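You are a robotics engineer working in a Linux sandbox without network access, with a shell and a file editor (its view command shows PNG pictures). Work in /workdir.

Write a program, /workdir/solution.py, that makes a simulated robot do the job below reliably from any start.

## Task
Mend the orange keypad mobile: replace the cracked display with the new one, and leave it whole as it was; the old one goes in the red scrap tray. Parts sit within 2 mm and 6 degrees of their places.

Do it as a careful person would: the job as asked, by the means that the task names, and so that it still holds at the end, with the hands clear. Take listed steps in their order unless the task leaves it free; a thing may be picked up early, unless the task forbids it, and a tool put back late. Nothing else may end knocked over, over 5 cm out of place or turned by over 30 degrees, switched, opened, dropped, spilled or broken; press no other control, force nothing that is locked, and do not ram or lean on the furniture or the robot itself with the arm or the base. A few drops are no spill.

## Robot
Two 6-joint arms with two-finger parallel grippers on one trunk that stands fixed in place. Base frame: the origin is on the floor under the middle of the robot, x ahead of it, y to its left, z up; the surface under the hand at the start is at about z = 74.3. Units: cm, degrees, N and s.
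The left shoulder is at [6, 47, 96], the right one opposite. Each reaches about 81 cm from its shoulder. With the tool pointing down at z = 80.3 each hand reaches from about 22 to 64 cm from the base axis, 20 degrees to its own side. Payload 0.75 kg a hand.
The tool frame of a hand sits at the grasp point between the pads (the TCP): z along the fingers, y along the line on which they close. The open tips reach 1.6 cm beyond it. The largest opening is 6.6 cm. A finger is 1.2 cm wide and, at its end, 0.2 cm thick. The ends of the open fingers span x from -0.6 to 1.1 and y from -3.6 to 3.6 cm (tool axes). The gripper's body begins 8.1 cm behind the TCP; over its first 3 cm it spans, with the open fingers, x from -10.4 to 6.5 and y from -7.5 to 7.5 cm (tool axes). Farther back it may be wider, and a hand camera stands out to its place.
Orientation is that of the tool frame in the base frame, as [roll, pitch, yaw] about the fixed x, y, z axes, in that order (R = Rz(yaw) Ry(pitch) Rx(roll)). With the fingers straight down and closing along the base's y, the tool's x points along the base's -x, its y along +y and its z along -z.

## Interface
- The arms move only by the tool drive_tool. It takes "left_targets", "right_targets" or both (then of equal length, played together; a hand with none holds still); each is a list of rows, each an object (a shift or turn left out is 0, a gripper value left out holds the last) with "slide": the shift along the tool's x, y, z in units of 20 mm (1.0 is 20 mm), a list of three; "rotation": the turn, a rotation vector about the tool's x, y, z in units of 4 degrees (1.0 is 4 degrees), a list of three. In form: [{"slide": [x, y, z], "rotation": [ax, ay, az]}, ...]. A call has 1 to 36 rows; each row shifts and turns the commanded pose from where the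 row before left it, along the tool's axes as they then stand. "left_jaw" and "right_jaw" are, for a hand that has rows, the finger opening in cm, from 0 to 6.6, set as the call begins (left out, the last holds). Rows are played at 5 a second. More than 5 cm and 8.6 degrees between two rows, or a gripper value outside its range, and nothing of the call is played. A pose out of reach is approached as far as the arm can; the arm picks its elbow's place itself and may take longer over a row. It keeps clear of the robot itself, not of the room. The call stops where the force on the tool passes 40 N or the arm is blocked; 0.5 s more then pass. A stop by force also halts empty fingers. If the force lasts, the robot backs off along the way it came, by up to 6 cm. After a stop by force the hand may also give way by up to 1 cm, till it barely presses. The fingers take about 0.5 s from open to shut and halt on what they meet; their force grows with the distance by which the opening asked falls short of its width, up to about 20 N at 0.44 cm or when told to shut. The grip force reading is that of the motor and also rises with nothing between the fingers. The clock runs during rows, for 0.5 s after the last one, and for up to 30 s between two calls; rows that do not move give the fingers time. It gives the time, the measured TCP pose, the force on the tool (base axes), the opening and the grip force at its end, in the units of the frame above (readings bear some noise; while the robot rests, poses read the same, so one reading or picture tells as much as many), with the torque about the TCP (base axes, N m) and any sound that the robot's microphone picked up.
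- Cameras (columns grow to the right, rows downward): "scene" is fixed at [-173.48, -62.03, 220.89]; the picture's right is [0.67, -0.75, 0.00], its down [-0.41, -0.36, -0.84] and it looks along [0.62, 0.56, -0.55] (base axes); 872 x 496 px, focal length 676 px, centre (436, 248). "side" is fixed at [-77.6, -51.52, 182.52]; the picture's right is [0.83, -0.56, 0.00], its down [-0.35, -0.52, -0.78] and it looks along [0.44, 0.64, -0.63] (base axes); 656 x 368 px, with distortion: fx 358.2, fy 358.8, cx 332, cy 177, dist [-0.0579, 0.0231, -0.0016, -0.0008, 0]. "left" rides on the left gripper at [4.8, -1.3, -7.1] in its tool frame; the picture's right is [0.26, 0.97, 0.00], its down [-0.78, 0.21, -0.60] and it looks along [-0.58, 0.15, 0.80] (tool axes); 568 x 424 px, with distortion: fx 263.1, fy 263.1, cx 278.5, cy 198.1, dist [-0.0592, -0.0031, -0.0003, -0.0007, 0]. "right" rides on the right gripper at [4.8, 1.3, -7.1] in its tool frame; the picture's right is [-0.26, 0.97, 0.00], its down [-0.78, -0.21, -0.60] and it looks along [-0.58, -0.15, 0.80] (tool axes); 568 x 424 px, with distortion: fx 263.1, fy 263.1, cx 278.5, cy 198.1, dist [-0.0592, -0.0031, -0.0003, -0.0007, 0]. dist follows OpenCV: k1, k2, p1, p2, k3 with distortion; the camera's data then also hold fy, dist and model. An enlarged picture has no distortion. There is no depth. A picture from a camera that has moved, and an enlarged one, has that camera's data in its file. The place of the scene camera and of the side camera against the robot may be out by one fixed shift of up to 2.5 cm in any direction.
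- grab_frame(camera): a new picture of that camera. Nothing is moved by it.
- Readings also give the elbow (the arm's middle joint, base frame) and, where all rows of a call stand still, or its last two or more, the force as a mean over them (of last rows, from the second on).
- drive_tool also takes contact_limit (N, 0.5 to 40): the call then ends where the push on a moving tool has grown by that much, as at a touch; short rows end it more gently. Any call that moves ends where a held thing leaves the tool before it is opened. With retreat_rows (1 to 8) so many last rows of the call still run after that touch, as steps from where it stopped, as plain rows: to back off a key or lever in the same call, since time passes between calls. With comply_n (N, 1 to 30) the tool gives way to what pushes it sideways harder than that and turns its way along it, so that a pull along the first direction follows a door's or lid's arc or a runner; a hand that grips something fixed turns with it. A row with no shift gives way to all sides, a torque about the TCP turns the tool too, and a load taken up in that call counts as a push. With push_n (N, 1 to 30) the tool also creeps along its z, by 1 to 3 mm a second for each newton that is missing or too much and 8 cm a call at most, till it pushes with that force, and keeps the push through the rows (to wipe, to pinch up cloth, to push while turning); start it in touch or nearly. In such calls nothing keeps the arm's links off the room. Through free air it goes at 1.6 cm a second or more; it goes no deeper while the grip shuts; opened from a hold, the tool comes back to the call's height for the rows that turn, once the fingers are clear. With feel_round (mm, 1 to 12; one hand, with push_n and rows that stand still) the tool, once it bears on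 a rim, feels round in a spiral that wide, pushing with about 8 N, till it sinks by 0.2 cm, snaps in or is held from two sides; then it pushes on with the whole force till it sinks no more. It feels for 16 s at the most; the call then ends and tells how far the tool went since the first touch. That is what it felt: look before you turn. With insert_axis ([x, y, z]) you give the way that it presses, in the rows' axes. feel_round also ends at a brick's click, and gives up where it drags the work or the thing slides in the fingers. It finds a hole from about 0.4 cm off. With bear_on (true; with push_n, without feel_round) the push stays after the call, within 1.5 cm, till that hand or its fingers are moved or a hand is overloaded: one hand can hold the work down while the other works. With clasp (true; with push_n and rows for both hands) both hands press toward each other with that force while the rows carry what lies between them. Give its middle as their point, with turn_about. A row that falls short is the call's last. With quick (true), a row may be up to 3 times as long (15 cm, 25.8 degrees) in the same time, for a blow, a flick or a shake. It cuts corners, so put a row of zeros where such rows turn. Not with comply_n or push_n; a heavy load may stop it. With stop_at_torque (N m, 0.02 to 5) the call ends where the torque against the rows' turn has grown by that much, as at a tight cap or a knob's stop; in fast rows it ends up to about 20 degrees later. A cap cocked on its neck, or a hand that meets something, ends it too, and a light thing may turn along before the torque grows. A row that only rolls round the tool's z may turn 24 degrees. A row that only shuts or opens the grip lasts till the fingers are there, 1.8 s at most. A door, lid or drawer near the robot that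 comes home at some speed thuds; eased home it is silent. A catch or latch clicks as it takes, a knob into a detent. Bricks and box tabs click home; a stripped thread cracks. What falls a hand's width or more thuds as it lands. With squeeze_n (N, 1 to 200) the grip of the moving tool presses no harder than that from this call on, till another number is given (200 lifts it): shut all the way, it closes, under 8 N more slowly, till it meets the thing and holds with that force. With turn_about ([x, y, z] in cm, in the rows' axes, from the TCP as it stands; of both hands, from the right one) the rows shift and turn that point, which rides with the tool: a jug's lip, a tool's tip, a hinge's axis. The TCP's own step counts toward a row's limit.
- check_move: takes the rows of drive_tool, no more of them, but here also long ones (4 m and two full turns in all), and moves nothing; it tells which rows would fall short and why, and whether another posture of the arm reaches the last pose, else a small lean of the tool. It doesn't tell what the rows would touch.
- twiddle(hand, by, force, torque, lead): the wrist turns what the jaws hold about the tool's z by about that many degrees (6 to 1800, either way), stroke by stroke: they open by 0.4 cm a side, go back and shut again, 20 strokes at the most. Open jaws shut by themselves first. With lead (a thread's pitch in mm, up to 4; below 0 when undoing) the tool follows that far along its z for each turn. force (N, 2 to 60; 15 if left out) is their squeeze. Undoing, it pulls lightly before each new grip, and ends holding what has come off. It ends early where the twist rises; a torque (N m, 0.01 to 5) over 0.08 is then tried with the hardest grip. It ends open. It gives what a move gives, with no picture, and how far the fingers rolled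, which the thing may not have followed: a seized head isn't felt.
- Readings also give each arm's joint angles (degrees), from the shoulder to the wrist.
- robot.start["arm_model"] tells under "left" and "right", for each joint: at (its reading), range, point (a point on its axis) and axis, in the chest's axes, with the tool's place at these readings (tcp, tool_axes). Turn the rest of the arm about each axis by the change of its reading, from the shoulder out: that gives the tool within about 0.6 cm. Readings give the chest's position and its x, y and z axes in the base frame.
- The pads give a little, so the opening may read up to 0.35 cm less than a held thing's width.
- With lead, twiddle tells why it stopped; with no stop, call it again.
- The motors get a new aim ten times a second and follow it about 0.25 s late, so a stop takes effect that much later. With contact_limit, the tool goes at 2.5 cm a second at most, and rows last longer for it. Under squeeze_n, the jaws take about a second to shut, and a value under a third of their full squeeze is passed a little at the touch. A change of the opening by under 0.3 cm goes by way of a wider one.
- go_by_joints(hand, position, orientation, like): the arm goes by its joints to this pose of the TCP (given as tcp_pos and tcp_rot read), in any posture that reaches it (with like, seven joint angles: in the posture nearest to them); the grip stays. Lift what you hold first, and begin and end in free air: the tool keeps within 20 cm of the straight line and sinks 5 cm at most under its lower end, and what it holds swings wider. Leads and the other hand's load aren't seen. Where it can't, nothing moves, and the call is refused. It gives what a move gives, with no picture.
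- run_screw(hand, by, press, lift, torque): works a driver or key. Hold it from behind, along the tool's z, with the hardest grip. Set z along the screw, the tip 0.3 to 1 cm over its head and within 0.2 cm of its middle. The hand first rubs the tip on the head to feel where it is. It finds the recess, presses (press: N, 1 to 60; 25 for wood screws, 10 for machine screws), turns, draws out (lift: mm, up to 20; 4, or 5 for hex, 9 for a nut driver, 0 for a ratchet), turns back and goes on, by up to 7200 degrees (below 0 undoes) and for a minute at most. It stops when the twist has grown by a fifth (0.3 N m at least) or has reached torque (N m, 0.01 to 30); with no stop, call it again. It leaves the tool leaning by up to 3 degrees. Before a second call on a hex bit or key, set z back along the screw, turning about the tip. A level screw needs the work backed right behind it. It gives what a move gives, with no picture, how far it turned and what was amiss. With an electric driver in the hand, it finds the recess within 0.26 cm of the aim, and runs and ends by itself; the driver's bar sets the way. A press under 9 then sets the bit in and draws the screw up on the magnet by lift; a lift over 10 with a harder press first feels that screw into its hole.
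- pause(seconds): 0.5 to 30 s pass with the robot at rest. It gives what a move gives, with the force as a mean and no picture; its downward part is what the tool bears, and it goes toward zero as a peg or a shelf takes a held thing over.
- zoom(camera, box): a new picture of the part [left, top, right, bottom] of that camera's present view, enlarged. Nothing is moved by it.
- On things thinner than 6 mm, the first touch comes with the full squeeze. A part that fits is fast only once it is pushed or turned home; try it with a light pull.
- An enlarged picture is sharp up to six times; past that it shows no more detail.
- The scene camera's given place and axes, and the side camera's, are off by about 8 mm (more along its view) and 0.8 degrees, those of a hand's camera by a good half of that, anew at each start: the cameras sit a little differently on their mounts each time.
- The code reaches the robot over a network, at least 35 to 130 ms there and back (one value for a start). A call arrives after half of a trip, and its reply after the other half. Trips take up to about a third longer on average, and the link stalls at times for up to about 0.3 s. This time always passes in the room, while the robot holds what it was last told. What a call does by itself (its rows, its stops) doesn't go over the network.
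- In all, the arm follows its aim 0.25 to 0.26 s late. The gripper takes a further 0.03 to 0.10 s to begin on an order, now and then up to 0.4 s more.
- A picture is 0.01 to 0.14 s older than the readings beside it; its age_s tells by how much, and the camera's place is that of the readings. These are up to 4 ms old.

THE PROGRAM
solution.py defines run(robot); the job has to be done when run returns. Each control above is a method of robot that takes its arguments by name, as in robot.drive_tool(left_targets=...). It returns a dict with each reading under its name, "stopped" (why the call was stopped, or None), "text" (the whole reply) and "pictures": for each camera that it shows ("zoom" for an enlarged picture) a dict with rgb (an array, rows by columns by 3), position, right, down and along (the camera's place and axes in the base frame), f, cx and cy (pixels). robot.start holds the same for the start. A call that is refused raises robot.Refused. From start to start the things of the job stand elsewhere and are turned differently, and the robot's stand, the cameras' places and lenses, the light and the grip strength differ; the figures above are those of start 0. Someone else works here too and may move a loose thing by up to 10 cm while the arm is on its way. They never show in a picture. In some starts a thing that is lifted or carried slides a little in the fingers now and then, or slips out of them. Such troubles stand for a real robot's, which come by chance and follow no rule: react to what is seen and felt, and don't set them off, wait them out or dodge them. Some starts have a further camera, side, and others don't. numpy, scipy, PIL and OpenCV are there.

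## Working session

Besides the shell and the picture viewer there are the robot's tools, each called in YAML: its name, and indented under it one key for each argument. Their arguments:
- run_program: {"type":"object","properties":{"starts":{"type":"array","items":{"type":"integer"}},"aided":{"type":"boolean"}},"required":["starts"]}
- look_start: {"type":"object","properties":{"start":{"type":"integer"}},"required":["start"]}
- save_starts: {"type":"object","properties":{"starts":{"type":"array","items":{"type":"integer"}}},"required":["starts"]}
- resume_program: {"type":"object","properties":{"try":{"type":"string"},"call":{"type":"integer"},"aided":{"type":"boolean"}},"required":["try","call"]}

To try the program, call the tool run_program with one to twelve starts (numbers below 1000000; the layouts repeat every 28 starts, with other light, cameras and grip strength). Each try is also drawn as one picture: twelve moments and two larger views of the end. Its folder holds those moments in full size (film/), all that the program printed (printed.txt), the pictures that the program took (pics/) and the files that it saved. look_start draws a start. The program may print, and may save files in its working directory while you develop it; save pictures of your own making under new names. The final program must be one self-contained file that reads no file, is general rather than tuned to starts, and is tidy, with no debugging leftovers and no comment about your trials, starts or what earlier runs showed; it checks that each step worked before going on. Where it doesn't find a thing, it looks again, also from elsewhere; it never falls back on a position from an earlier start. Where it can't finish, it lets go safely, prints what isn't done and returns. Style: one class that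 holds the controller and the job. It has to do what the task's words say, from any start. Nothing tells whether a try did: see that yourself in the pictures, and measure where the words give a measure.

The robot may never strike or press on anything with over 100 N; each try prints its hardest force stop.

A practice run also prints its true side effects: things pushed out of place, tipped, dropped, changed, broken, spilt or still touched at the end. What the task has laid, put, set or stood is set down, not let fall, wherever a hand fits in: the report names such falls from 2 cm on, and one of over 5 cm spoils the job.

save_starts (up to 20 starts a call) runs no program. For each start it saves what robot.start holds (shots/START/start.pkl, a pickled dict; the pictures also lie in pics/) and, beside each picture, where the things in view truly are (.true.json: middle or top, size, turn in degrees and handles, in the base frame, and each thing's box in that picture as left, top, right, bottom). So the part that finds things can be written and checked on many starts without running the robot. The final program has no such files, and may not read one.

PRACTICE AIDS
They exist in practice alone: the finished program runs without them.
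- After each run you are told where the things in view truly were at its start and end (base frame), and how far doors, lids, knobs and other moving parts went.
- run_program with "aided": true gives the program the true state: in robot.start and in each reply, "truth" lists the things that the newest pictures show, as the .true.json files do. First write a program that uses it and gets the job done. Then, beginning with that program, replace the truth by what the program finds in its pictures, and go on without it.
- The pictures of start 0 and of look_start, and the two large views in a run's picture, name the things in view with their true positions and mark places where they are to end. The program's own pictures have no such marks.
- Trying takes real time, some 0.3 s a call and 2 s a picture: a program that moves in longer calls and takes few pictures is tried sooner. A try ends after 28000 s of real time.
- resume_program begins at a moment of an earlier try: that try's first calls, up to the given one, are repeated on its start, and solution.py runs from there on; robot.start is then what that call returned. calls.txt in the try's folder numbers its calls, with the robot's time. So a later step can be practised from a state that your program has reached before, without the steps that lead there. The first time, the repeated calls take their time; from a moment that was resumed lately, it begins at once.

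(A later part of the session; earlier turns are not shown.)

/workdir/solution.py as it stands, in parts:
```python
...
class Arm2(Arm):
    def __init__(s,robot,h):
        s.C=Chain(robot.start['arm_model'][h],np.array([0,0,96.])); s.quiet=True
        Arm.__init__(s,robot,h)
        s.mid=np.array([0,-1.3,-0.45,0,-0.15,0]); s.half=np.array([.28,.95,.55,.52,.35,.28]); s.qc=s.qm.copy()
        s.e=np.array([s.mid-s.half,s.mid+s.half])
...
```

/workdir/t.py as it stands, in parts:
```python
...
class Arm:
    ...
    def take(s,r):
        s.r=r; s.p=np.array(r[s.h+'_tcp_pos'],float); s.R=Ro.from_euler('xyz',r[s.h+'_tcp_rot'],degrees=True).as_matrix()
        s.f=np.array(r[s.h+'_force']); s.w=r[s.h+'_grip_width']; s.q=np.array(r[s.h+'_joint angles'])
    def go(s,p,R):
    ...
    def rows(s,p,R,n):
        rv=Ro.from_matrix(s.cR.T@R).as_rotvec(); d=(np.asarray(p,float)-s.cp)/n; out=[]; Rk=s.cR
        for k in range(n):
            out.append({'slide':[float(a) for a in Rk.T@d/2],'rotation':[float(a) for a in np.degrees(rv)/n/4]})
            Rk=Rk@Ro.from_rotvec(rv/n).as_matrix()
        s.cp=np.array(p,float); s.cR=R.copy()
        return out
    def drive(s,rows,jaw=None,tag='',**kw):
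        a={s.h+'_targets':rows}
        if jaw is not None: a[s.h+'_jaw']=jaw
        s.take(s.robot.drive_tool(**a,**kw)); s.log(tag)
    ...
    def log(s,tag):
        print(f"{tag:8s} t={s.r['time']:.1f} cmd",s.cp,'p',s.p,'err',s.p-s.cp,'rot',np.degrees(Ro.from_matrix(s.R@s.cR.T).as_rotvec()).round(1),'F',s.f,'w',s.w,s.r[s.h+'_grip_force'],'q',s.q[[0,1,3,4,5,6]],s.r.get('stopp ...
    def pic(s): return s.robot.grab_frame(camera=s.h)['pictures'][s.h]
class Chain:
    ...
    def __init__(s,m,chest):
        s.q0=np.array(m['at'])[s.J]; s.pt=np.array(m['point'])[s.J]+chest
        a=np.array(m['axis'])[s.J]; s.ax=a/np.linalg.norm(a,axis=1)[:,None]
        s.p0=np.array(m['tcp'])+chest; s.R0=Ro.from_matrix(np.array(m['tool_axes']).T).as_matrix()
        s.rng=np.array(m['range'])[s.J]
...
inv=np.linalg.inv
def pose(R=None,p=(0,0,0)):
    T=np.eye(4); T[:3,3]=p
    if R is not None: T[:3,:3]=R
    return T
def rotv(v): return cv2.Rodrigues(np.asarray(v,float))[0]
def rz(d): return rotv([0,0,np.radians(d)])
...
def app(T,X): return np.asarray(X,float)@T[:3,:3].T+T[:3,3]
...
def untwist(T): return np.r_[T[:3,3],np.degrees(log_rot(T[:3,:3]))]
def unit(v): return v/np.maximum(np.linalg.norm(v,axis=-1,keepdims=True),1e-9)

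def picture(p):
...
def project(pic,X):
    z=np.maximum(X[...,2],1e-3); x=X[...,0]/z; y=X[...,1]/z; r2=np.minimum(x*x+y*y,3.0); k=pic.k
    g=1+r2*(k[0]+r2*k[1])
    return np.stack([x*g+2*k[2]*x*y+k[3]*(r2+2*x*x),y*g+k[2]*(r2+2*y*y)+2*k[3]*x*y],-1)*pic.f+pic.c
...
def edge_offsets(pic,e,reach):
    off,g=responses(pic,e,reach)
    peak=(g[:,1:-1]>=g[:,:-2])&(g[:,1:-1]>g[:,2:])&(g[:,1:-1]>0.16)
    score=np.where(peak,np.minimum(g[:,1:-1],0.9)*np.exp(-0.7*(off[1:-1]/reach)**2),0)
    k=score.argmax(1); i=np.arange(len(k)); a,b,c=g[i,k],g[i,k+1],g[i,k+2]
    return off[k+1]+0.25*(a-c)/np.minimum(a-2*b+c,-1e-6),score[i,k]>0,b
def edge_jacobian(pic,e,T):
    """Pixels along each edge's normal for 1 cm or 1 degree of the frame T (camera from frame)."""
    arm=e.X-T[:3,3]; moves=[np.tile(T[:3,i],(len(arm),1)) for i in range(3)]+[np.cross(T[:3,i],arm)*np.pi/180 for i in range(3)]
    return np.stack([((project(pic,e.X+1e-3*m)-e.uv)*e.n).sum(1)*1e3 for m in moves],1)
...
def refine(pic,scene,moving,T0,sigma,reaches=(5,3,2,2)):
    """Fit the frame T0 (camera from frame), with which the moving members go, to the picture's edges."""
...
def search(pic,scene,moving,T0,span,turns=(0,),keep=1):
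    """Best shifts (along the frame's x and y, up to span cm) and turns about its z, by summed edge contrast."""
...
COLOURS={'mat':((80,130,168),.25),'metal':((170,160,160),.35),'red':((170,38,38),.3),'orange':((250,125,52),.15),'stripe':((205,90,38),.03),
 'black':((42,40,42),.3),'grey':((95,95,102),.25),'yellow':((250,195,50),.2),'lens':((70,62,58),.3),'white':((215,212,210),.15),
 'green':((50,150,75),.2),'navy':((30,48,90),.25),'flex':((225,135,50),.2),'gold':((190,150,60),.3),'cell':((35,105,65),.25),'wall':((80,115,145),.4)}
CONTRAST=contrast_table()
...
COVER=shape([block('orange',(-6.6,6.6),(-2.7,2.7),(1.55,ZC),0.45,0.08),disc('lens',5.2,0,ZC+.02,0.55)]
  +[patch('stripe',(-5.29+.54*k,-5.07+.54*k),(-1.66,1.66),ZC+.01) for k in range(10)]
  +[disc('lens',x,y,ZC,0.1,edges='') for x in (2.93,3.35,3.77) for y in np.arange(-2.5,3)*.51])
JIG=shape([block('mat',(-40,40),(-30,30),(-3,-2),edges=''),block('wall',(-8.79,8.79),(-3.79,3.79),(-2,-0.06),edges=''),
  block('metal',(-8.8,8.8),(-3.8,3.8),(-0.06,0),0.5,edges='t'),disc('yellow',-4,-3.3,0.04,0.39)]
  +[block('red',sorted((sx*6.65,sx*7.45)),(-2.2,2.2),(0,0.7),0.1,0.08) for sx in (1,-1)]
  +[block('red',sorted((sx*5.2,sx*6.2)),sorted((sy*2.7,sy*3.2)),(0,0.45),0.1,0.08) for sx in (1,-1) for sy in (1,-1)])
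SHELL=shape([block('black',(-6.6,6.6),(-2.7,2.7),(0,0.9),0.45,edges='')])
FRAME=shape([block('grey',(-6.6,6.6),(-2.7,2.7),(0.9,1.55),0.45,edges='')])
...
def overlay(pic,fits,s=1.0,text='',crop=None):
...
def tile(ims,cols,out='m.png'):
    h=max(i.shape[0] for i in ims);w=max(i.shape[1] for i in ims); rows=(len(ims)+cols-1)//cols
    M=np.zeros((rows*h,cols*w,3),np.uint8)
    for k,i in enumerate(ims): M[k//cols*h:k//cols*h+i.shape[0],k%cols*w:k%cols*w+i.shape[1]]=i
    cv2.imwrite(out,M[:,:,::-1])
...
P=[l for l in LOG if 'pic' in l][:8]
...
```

```bash
cd /workdir; cat > dev/head.py <<'E'
from types import SimpleNamespace as NS
import cv2
import numpy as np
from scipy.spatial.transform import Rotation as Ro
E
cat > dev/core.py <<'E'
JOINTS=[0,1,3,4,5,6]
TIP=pose(None,(0,0,1.6))
def chain(model,chest):
    return NS(q0=np.array(model['at'])[JOINTS],point=np.array(model['point'])[JOINTS]+chest,axis=unit(np.array(model['axis'])[JOINTS]),
              tool=pose(Ro.from_matrix(np.array(model['tool_axes']).T).as_matrix(),np.array(model['tcp'])+chest),range=np.array(model['range'])[JOINTS])
def forward(c,q,jacobian=False):
    T=np.eye(4); axes,points=[],[]
    for a,p,d in zip(c.axis,c.point,np.radians(q-c.q0)):
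        axes.append(T[:3,:3]@a); points.append(app(T,p)); R=rotv(a*d); T=T@pose(R,p-R@p)
    T=T@c.tool
    if not jacobian: return T
    return T,np.vstack([np.cross(axes,T[:3,3]-points).T*np.pi/180,np.array(axes).T])
def gap(A,B):
    """Shift (cm) and turn (degrees) from pose A to pose B, in their common frame."""
    return np.r_[B[:3,3]-A[:3,3],np.degrees(cv2.Rodrigues(B[:3,:3]@A[:3,:3].T)[0].ravel())]
def inverse(c,T,q):
    q=np.array(q,float); w=np.array([1,1,1,.35,.35,.35])
    for _ in range(60):
        A,J=forward(c,q,True); e=gap(A,T)*w; J=J*w[:,None]
        if np.abs(e).max()<1e-4: break
        dq=np.linalg.solve(J.T@J+1e-5*np.eye(6),J.T@e); q+=dq*min(1,15/np.abs(dq).max())
        q[2]=max(q[2],13.0)
    return q
def between(A,B,u):
    g=gap(A,B); return pose(rotv(np.radians(g[3:])*u)@A[:3,:3],A[:3,3]+g[:3]*u)
def finger_edges(width):
    X,T=[],[]
    for s in (1,-1):
        y=width/2
        for a,b,n in (((.49,y,0),(-.49,y,0),14),((1.12,y+1.47,-3),(.49,y+.21,0),12),((-.49,y,0),(-1.55,y+.3,-3),12)):
            a,b=np.array(a)*[1,s,1],np.array(b)*[1,s,1]
            X+=[a+(b-a)*u for u in np.linspace(.1,.9,n)]; T+=[unit(b-a)*s]*n
    return np.array(X),np.array(T)
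def finger_mask(pic,camera_from_tip,width):
    mask=np.zeros(pic.size[::-1],np.uint8)
    near=np.array([(.49,0,0),(-.49,0,0),(.49,.21,0),(-.49,.21,0),(1.4,1.9,-4.2),(1.4,.3,-4.2),(-1.95,.4,-4.2),(-1.95,1.9,-4.2)])
    far=np.array([(1.4,1.9,-4.2),(1.4,.3,-4.2),(-1.95,.4,-4.2),(-1.95,1.9,-4.2),(2.6,.2,-5.3),(2.6,3.2,-5.3),(2.6,.2,-8),(2.6,3.2,-8),(-3.3,.4,-8),(-3.3,3.2,-8)])
    for s in (1,-1):
        for body in (near,far):
            X=app(camera_from_tip,(body+[0,width/2,0])*[1,s,1]); X[:,2]=np.maximum(X[:,2],0.8)
            cv2.fillConvexPoly(mask,cv2.convexHull(np.clip(project(pic,X),-4000,4000).round().astype(np.int32)),1)
    return cv2.dilate(mask,np.ones((9,9),np.uint8))

SAG=np.array([0,-1.3,-0.45,0,-0.1,0]); PLAY=np.array([.2,.95,.5,.35,.35,.25])
class Base:
    def __init__(self,robot):
        self.robot=robot; start=robot.start; self.arms={}
        for i,side in enumerate(('left','right')):
            arm=NS(side=side,chain=chain(start['arm_model'][side],np.array([0,0,96.0])),slot=4+9*i,held=None,last_fix=None,sag=SAG.copy())
            self.arms[side]=arm
        self.read(start)
        for arm in self.arms.values():
            arm.aim=arm.read.copy(); arm.mount=inv(arm.read@TIP)@picture(start['pictures'][arm.side]).given
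        self.x=np.zeros(22); self.P=np.diag(np.r_[2,2,.5,6,np.tile([.3,.5,.7,1.5,1.5,3,.2,.2,.2],2)]**2)
        self.parts={}
    def read(self,reply):
        self.reply=reply
        for side,arm in self.arms.items():
            arm.read=pose(Ro.from_euler('xyz',reply[side+'_tcp_rot'],degrees=True).as_matrix(),reply[side+'_tcp_pos'])
            arm.q=inverse(arm.chain,arm.read,np.array(reply[side+'_joint angles'])[JOINTS])
            arm.width=reply[side+'_grip_width']; arm.force=np.array(reply[side+'_force'])
    def bench(self,x=None):
        x=self.x if x is None else x
        return pose(rz(x[3]),x[:3])
    def tip(self,arm,q=None,x=None):
        x=self.x if x is None else x; k=arm.slot
        return inv(self.bench(x))@pose(None,x[k+6:k+9])@forward(arm.chain,(arm.q if q is None else q)+x[k:k+6])@TIP
    def joints(self,arm,T,q=None):
        k=arm.slot; dq=self.x[k:k+6]
        return inverse(arm.chain,pose(None,-self.x[k+6:k+9])@self.bench()@T@inv(TIP),(arm.q if q is None else q)+dq)-dq
    def play(self,arm,aims,jaw=None,**options):
        rows=[]
        for T in aims:
            d=untwist(inv(arm.aim)@T); n=int(max(np.linalg.norm(d[:3])/4.5,np.linalg.norm(d[3:])/8))+1; A=arm.aim
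            for i in range(n):
                B=between(A,T,(i+1)/n); d=untwist(inv(arm.aim)@B); arm.aim=B
                rows.append({'slide':(d[:3]/2).tolist(),'rotation':(d[3:]/4).tolist()})
        if jaw is not None: options[arm.side+'_jaw']=float(jaw)
        for i in range(0,len(rows),36):
            self.read(self.robot.drive_tool(**{arm.side+'_targets':rows[i:i+36]},**options)); self.note(arm,'play')
    def note(self,arm,tag): pass
    def glide(self,arm,goals,step=1.5,jaw=None,**options):
        q,A,aims=arm.q,self.tip(arm),[]; path=[]
        for T in goals:
            g=gap(A,T); n=int(max(np.linalg.norm(g[:3])/step,np.linalg.norm(g[3:])/7))+1
            for i in range(n):
                q=self.joints(arm,between(A,T,(i+1)/n),q); path.append(q)
            A=T
        q=arm.q
        for i,nxt in enumerate(path):
            lead=arm.sag+PLAY*np.clip((nxt-q)/0.08,-1,1)
            if i==0 and len(path)>1: aims.append(forward(arm.chain,q+lead))
            aims.append(forward(arm.chain,nxt+lead)); q=nxt
        self.play(arm,aims,jaw,**options)
    def fly(self,arm,T):
        q=self.joints(arm,T); A=forward(arm.chain,q+arm.sag*0.7)
        self.read(self.robot.go_by_joints(hand=arm.side,position=A[:3,3].tolist(),orientation=Ro.from_matrix(A[:3,:3]).as_euler('xyz',degrees=True).tolist()))
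        arm.aim=A; self.note(arm,'fly')
    def jaws(self,arm,width,rows=2,**options): self.play(arm,[arm.aim]*rows,width,**options)
    def snap(self,arm,box=None):
        if box is None: pic=picture(self.robot.grab_frame(camera=arm.side)['pictures'][arm.side])
        else: pic=picture(self.robot.zoom(camera=arm.side,box=[int(v) for v in box])['pictures']['zoom'])
        pic.hidden=finger_mask(pic,inv(arm.mount),arm.width)
        return pic
    def calibrate(self,arm):
        shots=[]
        for width in (2.5,6.6):
            self.jaws(arm,width,3); shots.append((self.snap(arm,(130,50,440,280)),arm.width))
        names=list(COLOURS); w=CONTRAST[0][names.index('mat'),names.index('black')].astype(np.float32)
        M=arm.mount.copy()
        for reach in (45,25,12,6,3,3):
            rows,offs=[],[]
            for pic,width in shots:
                X,T=finger_edges(width); C=inv(M); X=app(C,X); uv=project(pic,X); t=unit(project(pic,X+.01*T@C[:3,:3].T)-uv)
                e=NS(X=X,uv=uv,t=t,n=np.c_[-t[:,1],t[:,0]],w=np.tile(w,(len(X),1)))
                r,found,_=edge_offsets(pic,e,reach); found&=((uv>3)&(uv<pic.size-4)).all(1)
                rows.append(edge_jacobian(pic,e,C)[found,:3]); offs.append(r[found])
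            J,r=np.vstack(rows),np.concatenate(offs); x=np.zeros(3)
            for scale in (reach,reach/2,reach/4,reach/4):
                wt=1/(1+((r-J@x)/scale)**2)**2; x=np.linalg.solve(J.T@(J*wt[:,None])+np.eye(3),J.T@(wt*r))
            M[:3,3]-=x
        share=np.sum(np.abs(r-J@x)<1.2)/(2*len(X))
        self.say('mount',arm.side,M[:3,3],M[:3,3]-arm.mount[:3,3],share)
        arm.mount=M
        return share>0.5
    def say(self,*a): print(*a)
    def scene(self,C): return [(JIG,C)]+[(p.shape,C@p.T) for p in self.parts.values()]
    def fix(self,arm,pic,fixed,span=0.0):
        """Measure where the camera is from the jig and the parts named, and update the arm's calibration."""
        k=arm.slot; now=self.tip(arm)
        if arm.last_fix is not None:
            g=gap(arm.last_fix,now); way=np.linalg.norm(g[:3])+np.linalg.norm(g[3:])/3
            i=np.arange(k+3,k+9); self.P[i,i]+=np.r_[[.03]*3,[.012]*3]**2*(way+.3)*(1+way/15)
        C0=inv(now@arm.mount); moving=[0]+[i+1 for i,n in enumerate(self.parts) if n in fixed]
        view=lambda x:inv(self.tip(arm,x=x)@arm.mount)
        C=C0
        if span:
            fits=[]
            for dz in ((0,) if span<1 else (-1,-.5,0,.5,1)):
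                C=C0@pose(None,(0,0,dz)); C=search(pic,self.scene(C),moving,C,span,(0,) if span<1 else (-6,-3,0,3,6))[0]
                fits.append(refine(pic,self.scene(C),moving,C,[.5,.5,.5,2,2,2],(6,4,3,2)))
            fit=max(fits,key=lambda f:f.n)
        else: fit=refine(pic,self.scene(C),moving,C,[.3,.3,.3,1,1,1],(6,3,2))
        self.shown(pic,[fit],'fix')
        if fit.n<40 or fit.share<0.5: return None
        x=self.x.copy()
        for _ in range(2):
            h=lambda x:untwist(inv(fit.T)@view(x)); r=h(x)
            H=np.stack([(h(x+1e-3*d)-r)*1e3 for d in np.eye(len(x))],1)
            K=self.P@H.T@inv(H@self.P@H.T+fit.cov+np.diag([.008]*3+[.04]*3)**2); x=self.x+K@(-r-H@(self.x-x))
        self.x=x; self.P=self.P-K@H@self.P; arm.last_fix=self.tip(arm)
        self.say('fix',arm.side,'share %.2f n %d'%(fit.share,fit.n),'jump',gap(now,arm.last_fix).round(2),'tip',arm.last_fix[:3,3].round(2))
        return fit
    def shown(self,pic,fits,tag): pass
def grip_pose(sign,tilt,p):
    """Fingers down, closing along y, leaning by tilt with the camera on the upper (sign * x) side."""
    c,s=np.cos(np.radians(tilt)),np.sin(np.radians(tilt))
    return pose(np.array([[sign*c,0,sign*s],[0,-sign,0],[s,0,-c]]),p)
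E
cat > dev/devbase.py <<'E'
import pickle,time
np.set_printoptions(precision=3,suppress=True,linewidth=200)
class Dev(Base):
    def __init__(self,robot):
        self.log=[]; self.nshown=0
        super().__init__(robot)
    def note(self,arm,tag):
        r=self.reply
        self.log.append(dict(tag=tag,side=arm.side,q=arm.q.copy(),qc=inverse(arm.chain,arm.aim,arm.q),tip=self.tip(arm),r={k:v for k,v in r.items() if k!='pictures'}))
        extra=[l for l in r['text'].split('\n') if not l.startswith(('left','right','time','chest'))]
        if r.get('stopped') or extra: print('  !',r['time'],r.get('stopped'),extra)
    def snap(self,arm,box=None):
        pic=super().snap(arm,box)
        self.log.append(dict(tag='pic',side=arm.side,pic=dict(rgb=pic.raw,f=pic.f[0],fy=pic.f[1],cx=pic.c[0]+.5,cy=pic.c[1]+.5,dist=pic.k,position=pic.given[:3,3],right=pic.given[:3,0],down=pic.given[:3,1],along=pic.given[:3,2]),q=arm.q.copy(),w=arm.width,mount=arm.mount.copy(),tip=self.tip(arm),time=self.reply['time']))
        return pic
    def shown(self,pic,fits,tag):
        self.nshown+=1
        cv2.imwrite(f'v{self.nshown:03d}.jpg',overlay(pic,fits,1,f'{self.nshown} {tag} t={self.reply["time"]}')[:,:,::-1])
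    def st(self,arm,tag=''):
        T=self.tip(arm); print(f'{tag} t={self.reply["time"]} tip',T[:3,3].round(2),'w',arm.width,self.reply[arm.side+'_grip_force'],'F',arm.force,'e',(inverse(arm.chain,arm.aim,arm.q)-arm.q).round(1))
    def truth(self):
        for t in self.reply.get('truth',{}).get('things',[]) if isinstance(self.reply.get('truth'),dict) else self.reply.get('truth',[]):
            if 'centre' in t and not any(s in t['name'] for s in ('cloth','leaflet','pump','tray')): print('   truth',t['name'],t['centre'],t.get('size'),t.get('yaw'),t.get('tilt'),t.get('foot_top_z'))
    def dump(self): pickle.dump(self.log,open('log.pkl','wb'))
E
cat > dev/e6.py <<'E'
def run(robot):
    S=Dev(robot); L=S.arms['left']; R=S.arms['right']
    try:
        S.x[:4]=[45,4,76.3,-90]
        S.parts=dict(shell=NS(shape=SHELL,T=np.eye(4)),frame=NS(shape=FRAME,T=np.eye(4)),cover=NS(shape=COVER,T=np.eye(4)))
        S.fly(R,grip_pose(-1,0,(34,-10,20))@pose(rz(90)))
        S.fly(L,grip_pose(1,15,(0,-13,9)))
        S.calibrate(L)
        S.fix(L,S.snap(L),['cover'],2.5)
        S.glide(L,[grip_pose(1,15,(0,0,8))]); S.fix(L,S.snap(L),['cover'],.8)
        S.glide(L,[grip_pose(1,15,(0,0,3.3))]); S.fix(L,S.snap(L),['cover'])
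        G=grip_pose(1,15,(0,0,1.85))
        for k in range(3):
            S.glide(L,[G],0.6); S.st(L)
            if np.abs(S.tip(L)[:3,3]-G[:3,3]).max()<.1: break
        S.fix(L,S.snap(L),['cover'])
        S.jaws(L,0,5); S.st(L,'shut'); S.fix(L,S.snap(L),[])
        for k in range(12):
            S.play(L,[pose(None,(0,0,.8))@L.aim]); S.st(L,'pull')
            if S.tip(L)[2,3]>3.5: break
        S.snap(L); S.truth()
        S.glide(L,[grip_pose(1,15,(0,0,5)),grip_pose(1,15,(0,-16,4))]); S.snap(L); S.truth()
    finally: S.dump()
E
cat > b.sh <<'E'
cat dev/head.py dev/vis.py dev/model.py dev/core.py dev/dbg.py dev/devbase.py "$@" > solution.py
E
cat > mk.sh <<'E'
cat dev/head.py dev/vis.py dev/model.py dev/core.py dev/dbg.py dev/devbase.py > t.py; cat >> t.py; python3 t.py
E
sh b.sh dev/e6.py; python3 solution.py
```

```text
(no output)
```

run_program:
  starts: [0]
  aided: true

```text
start 0: the program ran to its end; ended at 25 s after 23 calls; force stops 0; side effects: ph cover is still touched; picture: runs/011_start0/film.png
truly, at the start (base frame, cm): new display middle [51.1, -11.9, 75.1], turned -89.0 degrees; front shell middle [45.0, 4.0, 76.9], turned -90.0 degrees; grey middle frame middle [45.0, 4.0, 77.3], turned -90.0 degrees; orange back cover middle [45.0, 4.0, 78.2], turned -90.0 degrees; red scrap tray top [38.8, -16.1, 74.7], turned 89.0 degrees; red scrap tray middle [38.8, -16.1, 75.5], turned 89.0 degrees; white spray pump middle [28.5, -34.3, 78.7], turned -90.0 degrees; yellow cloth middle [46.0, -37.5, 75.5]; phone repair leaflet middle [71.2, -4.8, 87.3], turned -91.0 degrees
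truly, at the end (base frame, cm): new display middle [51.1, -11.9, 75.1], turned -89.0 degrees; blue main board middle [45.0, 4.0, 77.4], turned -90.0 degrees; green phone battery middle [45.0, 6.8, 77.8], turned -90.0 degrees; black speaker box middle [45.0, 0.6, 77.8], turned -90.0 degrees; camera module middle [45.0, -1.2, 77.8], turned -90.0 degrees; front shell middle [45.0, 4.0, 76.9], turned -90.0 degrees; grey middle frame middle [45.0, 4.0, 77.3], turned -90.0 degrees; orange back cover middle [29.1, 3.2, 80.4], turned -90.0 degrees; red scrap tray top [38.8, -16.1, 74.7], turned 89.0 degrees; white spray pump middle [28.5, -34.3, 78.7], turned -90.0 degrees; red scrap tray middle [38.8, -16.1, 75.5], turned 89.0 degrees; yellow cloth middle [46.0, -37.5, 75.5]; phone repair leaflet middle [71.2, -4.8, 87.3], turned -91.0 degrees; white tray middle [67.8, -48.0, 75.5], turned -90.0 degrees
mount left [ 4.36  -1.3   -8.774] [-0.399 -0.092 -0.176] 0.756578947368421
fix left share 0.77 n 130 jump [ 0.34 -0.07  0.24  0.4  -0.81  1.48] tip [  0.44 -12.85   9.72]
fix left share 0.96 n 729 jump [ 0.56  0.01  0.1  -0.29 -1.05 -0.5 ] tip [0.34 0.12 7.96]
fix left share 0.85 n 574 jump [ 0.04  0.01 -0.01 -0.12 -0.06  0.02] tip [-0.03  0.09  3.3 ]
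 t=15.2 tip [-0.16 -0.15  1.52] w 6.56 0.0 F [-3.6  3.7  1.8] e [ 0.1 -0.5 -0.5  0.2 -0.5 -0.2]
 t=15.9 tip [0.19 0.08 1.98] w 6.56 0.1 F [ 0.9 -0.1 -2.5] e [ 0.  -2.4 -0.4 -0.3 -0.4  0.1]
 t=16.7 tip [ 0.2  -0.02  2.01] w 6.56 0.0 F [ 5.3 -6.  -2.7] e [-0.3 -2.2  0.2  0.2 -0.4  0.1]
fix left share 1.00 n 545 jump [-0.02 -0.01  0.02 -0.06 -0.03  0.05] tip [ 0.18 -0.03  2.03]
  ! 18.7 None ['heard: pop']
shut t=18.7 tip [ 0.13 -0.03  2.06] w 5.34 19.5 F [ 2.  -2.2 -0.9] e [-0.2 -2.  -0.   0.1 -0.3 -0.1]
fix left share 1.00 n 45 jump [-0.    0.    0.    0.01 -0.    0.  ] tip [ 0.13 -0.02  2.06]
  ! 19.6 None ['heard: pop']
pull t=19.6 tip [ 0.04 -0.09  2.37] w 5.34 20.8 F [ 2.1 -2.5 -3.1] e [-0.2 -2.4 -0.4 -0.1  0.1  0. ]
pull t=20.4 tip [-0.07 -0.22  3.02] w 5.34 20.1 F [-0.1  0.3 -2.9] e [-0.2 -2.5 -0.4 -0.  -0.3 -0.1]
pull t=21.2 tip [-0.02 -0.18  3.73] w 5.34 20.2 F [ 0.9  1.3 -3.4] e [-0.2 -2.6 -0.3 -0.  -0.2 -0.1]
   truth new display [51.1, -11.9, 75.1] [5.2, 4.2, 0.5] -89.0 13 [74.3, 76.0]
   truth front shell [45.0, 4.0, 76.9] [13.2, 5.4, 1.3] -90.0 0 [76.3, 77.6]
   truth grey middle frame [45.0, 4.0, 77.3] [13.2, 5.4, 1.4] -90.0 0 [76.6, 78.1]
   truth orange back cover [44.8, 4.2, 79.9] [13.2, 5.4, 0.9] -90.0 1 [79.4, 80.4]
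   truth new display [51.1, -11.9, 75.1] [5.2, 4.2, 0.5] -89.0 13 [74.3, 76.0]
   truth front shell [45.0, 4.0, 76.9] [13.2, 5.4, 1.3] -90.0 0 [76.3, 77.6]
   truth grey middle frame [45.0, 4.0, 77.3] [13.2, 5.4, 1.4] -90.0 0 [76.6, 78.1]
   truth orange back cover [29.2, 3.2, 80.4] [13.2, 5.4, 0.9] -90.0 1 [79.9, 80.9]
```

```bash
cd /workdir; ls; ls dev runs; wc -l dev/*.py; cat dev/head.py dev/vis.py
```

```text
b.sh
d7.pkl
dev
fing.py
fits7.pkl
lay.py
m.png
m2.png
mk.sh
mont.py
pics
plot.py
runs
shots
solution.py
start0
t.py
top.py
dev:
core.py
dbg.py
devbase.py
e1.py
e2.py
e3.py
e4.py
e5.py
e6.py
head.py
kin.py
lib0.py
model.py
servo0.py
vis.py
vis0.py

runs:
003_start0
004_start0
005_start0
006_start0
007_start0
007_start1
008_start0
009_start0
010_start0
011_start0
  158 dev/core.py
   60 dev/dbg.py
   24 dev/devbase.py
   17 dev/e1.py
   20 dev/e2.py
   16 dev/e3.py
   18 dev/e4.py
   12 dev/e5.py
   23 dev/e6.py
    4 dev/head.py
   26 dev/kin.py
   48 dev/lib0.py
   14 dev/model.py
   35 dev/servo0.py
  170 dev/vis.py
   41 dev/vis0.py
  686 total
from types import SimpleNamespace as NS
import cv2
import numpy as np
from scipy.spatial.transform import Rotation as Ro
from types import SimpleNamespace as NS
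inv=np.linalg.inv
def pose(R=None,p=(0,0,0)):
    T=np.eye(4); T[:3,3]=p
    if R is not None: T[:3,:3]=R
    return T
def rotv(v): return cv2.Rodrigues(np.asarray(v,float))[0]
def rz(d): return rotv([0,0,np.radians(d)])
def log_rot(R): return Ro.from_matrix(R).as_rotvec()
def app(T,X): return np.asarray(X,float)@T[:3,:3].T+T[:3,3]
def twist(x): return pose(rotv(np.radians(x[3:])),x[:3])
def untwist(T): return np.r_[T[:3,3],np.degrees(log_rot(T[:3,:3]))]
def unit(v): return v/np.maximum(np.linalg.norm(v,axis=-1,keepdims=True),1e-9)

def picture(p):
    pic=NS(raw=p['rgb'],f=np.array([p['f'],p.get('fy',p['f'])]),c=np.array([p['cx'],p['cy']],float)-0.5,
           k=np.array(p.get('dist',[0]*5),float),size=np.array(p['rgb'].shape[1::-1]),hidden=None)
    pic.given=pose(Ro.from_matrix(np.array([p['right'],p['down'],p['along']]).T).as_matrix(),p['position'])
    rgb=p['rgb'].astype(np.float32); small=rgb[::3,::3].reshape(-1,3)
    mat=small[(small[:,2]>1.3*small[:,0])&(small[:,1]>1.12*small[:,0])&(small[:,2]>45)]
    gain=COLOURS['mat'][0]/np.median(mat,axis=0) if len(mat)>300 else np.ones(3)
    pic.rgb=rgb*gain.astype(np.float32); pic.gain=gain
    return pic
def project(pic,X):
    z=np.maximum(X[...,2],1e-3); x=X[...,0]/z; y=X[...,1]/z; r2=np.minimum(x*x+y*y,3.0); k=pic.k
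    g=1+r2*(k[0]+r2*k[1])
    return np.stack([x*g+2*k[2]*x*y+k[3]*(r2+2*x*x),y*g+k[2]*(r2+2*y*y)+2*k[3]*x*y],-1)*pic.f+pic.c
def rays(pic,uv):
    uv=np.asarray(uv,float); d=np.concatenate([(uv-pic.c)/pic.f,np.ones(uv.shape[:-1]+(1,))],-1)
    for _ in range(6 if pic.k.any() else 0):
        d[...,:2]+=(uv-project(pic,d))/pic.f
    return d
def sample(img,uv):
    uv=uv.astype(np.float32)
    return cv2.remap(img,uv[...,0],uv[...,1],cv2.INTER_LINEAR,borderMode=cv2.BORDER_REPLICATE)

def block(colour,x,y,z,corner=0.05,bevel=0.0,edges='tb'):
    return NS(colour=colour,lo=np.array([x[0],y[0],z[0]],float),hi=np.array([x[1],y[1],z[1]],float),round=False,corner=corner,bevel=bevel,edges=edges)
def patch(colour,x,y,z,edges='t'): return block(colour,x,y,(z-0.01,z+0.003),0.02,0,edges)
def disc(colour,x,y,z,r,ry=None,edges='t'):
    ry=ry or r; b=patch(colour,(x-r,x+r),(y-ry,y+ry),z,edges); b.round=True
    return b
def shape(solids,step=0.2):
    P,T,N,B,O=[],[],[],[],[]
    for i,s in enumerate(solids):
        c,h=(s.lo+s.hi)/2,(s.hi-s.lo)/2
        for face in s.edges:
            up=1 if face=='t' else -1; z=c[2]+up*(h[2]-s.bevel)
            if s.round:
                a=np.linspace(0,2*np.pi,max(4,int(np.pi*(h[0]+h[1])/step*1.5)),endpoint=False)
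                pts=[((c[0]+h[0]*np.cos(t),c[1]+h[1]*np.sin(t),z),(-h[0]*np.sin(t),h[1]*np.cos(t),0)) for t in a]
            else:
                pts=[]
                for ax in (0,1):
                    half=max(h[ax]-s.corner-0.04,0); n=max(1,int(round(2*half/step)))
                    for t in ((np.arange(n)+.5)/n*2-1)*half:
                        for sg in (1,-1):
                            p=np.array([c[0],c[1],z]); p[ax]+=t; p[1-ax]+=sg*(h[1-ax]-s.bevel)
                            d=np.zeros(3); d[ax]=sg*(1 if ax else -1)
                            pts.append((p,d))
            for p,d in pts: P.append(p); T.append(d); B.append(s.bevel); O.append(i); N.append(up)
    names=list(COLOURS)
    T=unit(np.array(T,float).reshape(-1,3))
    return NS(solids=solids,lo=np.array([s.lo for s in solids]),hi=np.array([s.hi for s in solids]),round=np.array([s.round for s in solids]),
              colour=np.array([names.index(s.colour) for s in solids]),P=np.array(P).reshape(-1,3),T=T,bevel=np.array(B),owner=np.array(O,int),
              out=np.cross(T,[0,0,1.0]),up=np.array(N,float))
def cast(scene,d):
    """scene: list of (shape, camera-from-shape). Returns depth, colour index and (part, solid) of the first hit."""
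    n=len(d); depth=np.full(n,1e6); colour=np.full(n,-1); part=np.full(n,-1); solid=np.full(n,-1)
    for k,(sh,T) in enumerate(scene):
        o=(-T[:3,3]@T[:3,:3]).astype(np.float32); v=(d@T[:3,:3]).astype(np.float32); v[np.abs(v)<1e-7]=1e-7
        a=(sh.lo.min(0)-o)/v; b=(sh.hi.max(0)-o)/v
        idx=np.flatnonzero(np.minimum(a,b).max(1)<=np.maximum(a,b).min(1))
        if not len(idx): continue
        v=v[idx]; t0=np.full((len(idx),len(sh.lo)),-1e9,np.float32); t1=-t0
        for ax in range(3):
            a=(sh.lo[:,ax]-o[ax]).astype(np.float32)/v[:,ax,None]; b=(sh.hi[:,ax]-o[ax]).astype(np.float32)/v[:,ax,None]
            t0=np.maximum(t0,np.minimum(a,b)); t1=np.minimum(t1,np.maximum(a,b))
        hit=(t0<=t1)&(t0>0)
        r=sh.round
        if r.any():
            q=(o[:2]+t0[:,r,None]*v[:,None,:2]-(sh.lo+sh.hi)[r,:2]/2)/((sh.hi-sh.lo)[r,:2]/2)
            hit[:,r]&=(q*q).sum(-1)<=1
        t0=np.where(hit,t0-1e-5*np.arange(len(sh.lo)),1e6); j=t0.argmin(1); t=t0[np.arange(len(j)),j]
        m=t<depth[idx]-1e-4; idx=idx[m]; depth[idx]=t[m]; colour[idx]=sh.colour[j[m]]; part[idx]=k; solid[idx]=j[m]
    return depth,colour,part,solid
def contrast_table():
    c=np.array([v[0] for v in COLOURS.values()],float); s=np.array([v[1] for v in COLOURS.values()])
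    W=np.zeros((len(c),len(c),3)); Q=np.zeros((len(c),len(c)))
    for i in range(len(c)):
        for j in range(len(c)):
            if i!=j:
                S=14**2*np.eye(3)+s[i]**2*np.outer(c[i],c[i])+s[j]**2*np.outer(c[j],c[j])
                w=np.linalg.solve(S,c[i]-c[j]); Q[i,j]=np.sqrt(w@(c[i]-c[j])); W[i,j]=w/Q[i,j]**2
    return W,Q
def visible_edges(pic,scene,moving,gap=1.6):
    """Edge points of the moving members of the scene that part two colours in this view (camera frame)."""
    X,Tn,key=[],[],[]
    for k in moving:
        sh,T=scene[k]
        if not len(sh.P): continue
        P=app(T,sh.P); t=sh.T@T[:3,:3].T; outw=sh.out@T[:3,:3].T+sh.up[:,None]*T[:3,2]
        side=unit(np.cross(t,P)); side*=np.sign((side*outw).sum(1))[:,None]
        X.append(P+side*sh.bevel[:,None]); Tn.append(t); key.append(np.c_[np.full(len(P),k),sh.owner,np.arange(len(P))])
    X,Tn,key=np.vstack(X),np.vstack(Tn),np.vstack(key)
    uv=project(pic,X)
    ok=(X[:,2]>2)&(uv>4).all(1)&(uv<pic.size-5).all(1)&((X[:,:2]**2).sum(1)<2.4*X[:,2]**2)
    if pic.hidden is not None:
        i=np.clip(uv.round().astype(int),0,pic.size-1); ok&=pic.hidden[i[:,1],i[:,0]]==0
    X,Tn,key,uv=X[ok],Tn[ok],key[ok],uv[ok]
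    t=unit(project(pic,X+0.01*Tn)-uv); n=np.c_[-t[:,1],t[:,0]]
    off=np.array([-gap,gap])
    d=rays(pic,(uv[:,None]+n[:,None]*off[:,None]).reshape(-1,2))
    depth,colour,part,solid=[a.reshape(-1,2) for a in cast(scene,d)]
    own=(part==key[:,:1])&(solid==key[:,1:2])&(np.abs(depth-X[:,2:])<0.5)
    ok=own.any(1)&(depth.min(1)>X[:,2]-0.5)&(colour.min(1)>=0)&(colour[:,0]!=colour[:,1])
    front=(~own)&(depth<X[:,2:]-0.25)
    ok&=~front.any(1)
    quality=CONTRAST[1][colour[:,1],colour[:,0]]; ok&=quality>1.3
    return NS(X=X[ok],uv=uv[ok],n=n[ok],t=t[ok],w=CONTRAST[0][colour[ok,1],colour[ok,0]].astype(np.float32),key=key[ok],colour=colour[ok],quality=quality[ok],T=Tn[ok])
def responses(pic,e,reach):
    off=np.arange(-reach-2,reach+2.01,0.5)
    uv=e.uv[:,None]+e.n[:,None]*off[:,None]
    prof=sum(sample(pic.rgb,uv+e.t[:,None]*s) for s in (-1,0,1))/3
    prof=(prof*e.w[:,None]).sum(2)
    g=(prof[:,8:]-prof[:,:-8])*0.3+(prof[:,6:-2]-prof[:,2:-6])*0.7
    return off[4:-4],g
def edge_offsets(pic,e,reach):
    off,g=responses(pic,e,reach)
    peak=(g[:,1:-1]>=g[:,:-2])&(g[:,1:-1]>g[:,2:])&(g[:,1:-1]>0.16)
    score=np.where(peak,np.minimum(g[:,1:-1],0.9)*np.exp(-0.7*(off[1:-1]/reach)**2),0)
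    k=score.argmax(1); i=np.arange(len(k)); a,b,c=g[i,k],g[i,k+1],g[i,k+2]
    return off[k+1]+0.25*(a-c)/np.minimum(a-2*b+c,-1e-6),score[i,k]>0,b
def edge_jacobian(pic,e,T):
    """Pixels along each edge's normal for 1 cm or 1 degree of the frame T (camera from frame)."""
    arm=e.X-T[:3,3]; moves=[np.tile(T[:3,i],(len(arm),1)) for i in range(3)]+[np.cross(T[:3,i],arm)*np.pi/180 for i in range(3)]
    return np.stack([((project(pic,e.X+1e-3*m)-e.uv)*e.n).sum(1)*1e3 for m in moves],1)
def moved(scene,moving,D): return [(s,D@T if k in moving else T) for k,(s,T) in enumerate(scene)]
def refine(pic,scene,moving,T0,sigma,reaches=(5,3,2,2)):
    """Fit the frame T0 (camera from frame), with which the moving members go, to the picture's edges."""
    T=T0.copy(); prior=np.diag(1/np.asarray(sigma,float)**2); out=NS(T=T,share=0.0,n=0,cov=inv(prior),rms=9.0)
    for reach in reaches:
        e=visible_edges(pic,moved(scene,moving,T@inv(T0)),moving)
        if len(e.X)<8: return out
        r,found,strength=edge_offsets(pic,e,reach); J=edge_jacobian(pic,e,T)
        x0=untwist(inv(T0)@T); x=np.zeros(6)
        for scale in (reach,reach/2,max(reach/4,0.6),max(reach/5,0.6)):
            w=found*np.minimum(strength,0.7)/0.7/(1+((r-J@x)/scale)**2)**2/1.2**2
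            H=J.T@(J*w[:,None])+prior; x=np.linalg.solve(H,J.T@(w*r)-prior@x0)
        T=T@twist(x); res=r-J@x; good=found&(np.abs(res)<1.0)
        out=NS(T=T,share=good.mean(),n=int(good.sum()),cov=inv(H),rms=float(np.sqrt(np.mean(res[good]**2))) if good.any() else 9.0,e=e,res=res,good=good,found=found,r=r)
    return out
def search(pic,scene,moving,T0,span,turns=(0,),keep=1):
    """Best shifts (along the frame's x and y, up to span cm) and turns about its z, by summed edge contrast."""
    e=visible_edges(pic,scene,moving)
    if len(e.X)<8: return [T0]
    pick=np.linspace(0,len(e.X)-1,min(len(e.X),260)).astype(int)
    L,D,w=app(inv(T0),e.X[pick]),e.T[pick]@T0[:3,:3],e.w[pick]
    px_cm=pic.f[0]/np.median(e.X[:,2]); blur=float(np.clip(max(np.max(span),0.1)*px_cm/9,1.2,5.0)); step=blur*1.2/px_cm
    img=cv2.GaussianBlur(pic.rgb,(0,0),blur*0.6)
    gx,gy=[np.arange(-np.ceil(s/step),np.ceil(s/step)+1)*step for s in np.broadcast_to(span,2)]
    shifts=np.stack(np.meshgrid(gx,gy,[0.0]),-1).reshape(-1,3); found=[]
    for turn in turns:
        R=rz(turn); X=app(T0,(L@R.T)[None]+shifts[:,None]); uv=project(pic,X)
        mid=app(T0,L@R.T); t=unit(project(pic,mid+0.01*D@R.T@T0[:3,:3].T)-project(pic,mid)); n=np.c_[-t[:,1],t[:,0]]*blur
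        g=((sample(img,uv+n)-sample(img,uv-n))*w).sum(2)
        score=np.clip(g,-0.1,0.5).mean(1); k=score.argmax()
        found.append((score[k],T0@pose(R,shifts[k])))
    found.sort(key=lambda a:-a[0])
    return [T for _,T in found[:keep]]
```

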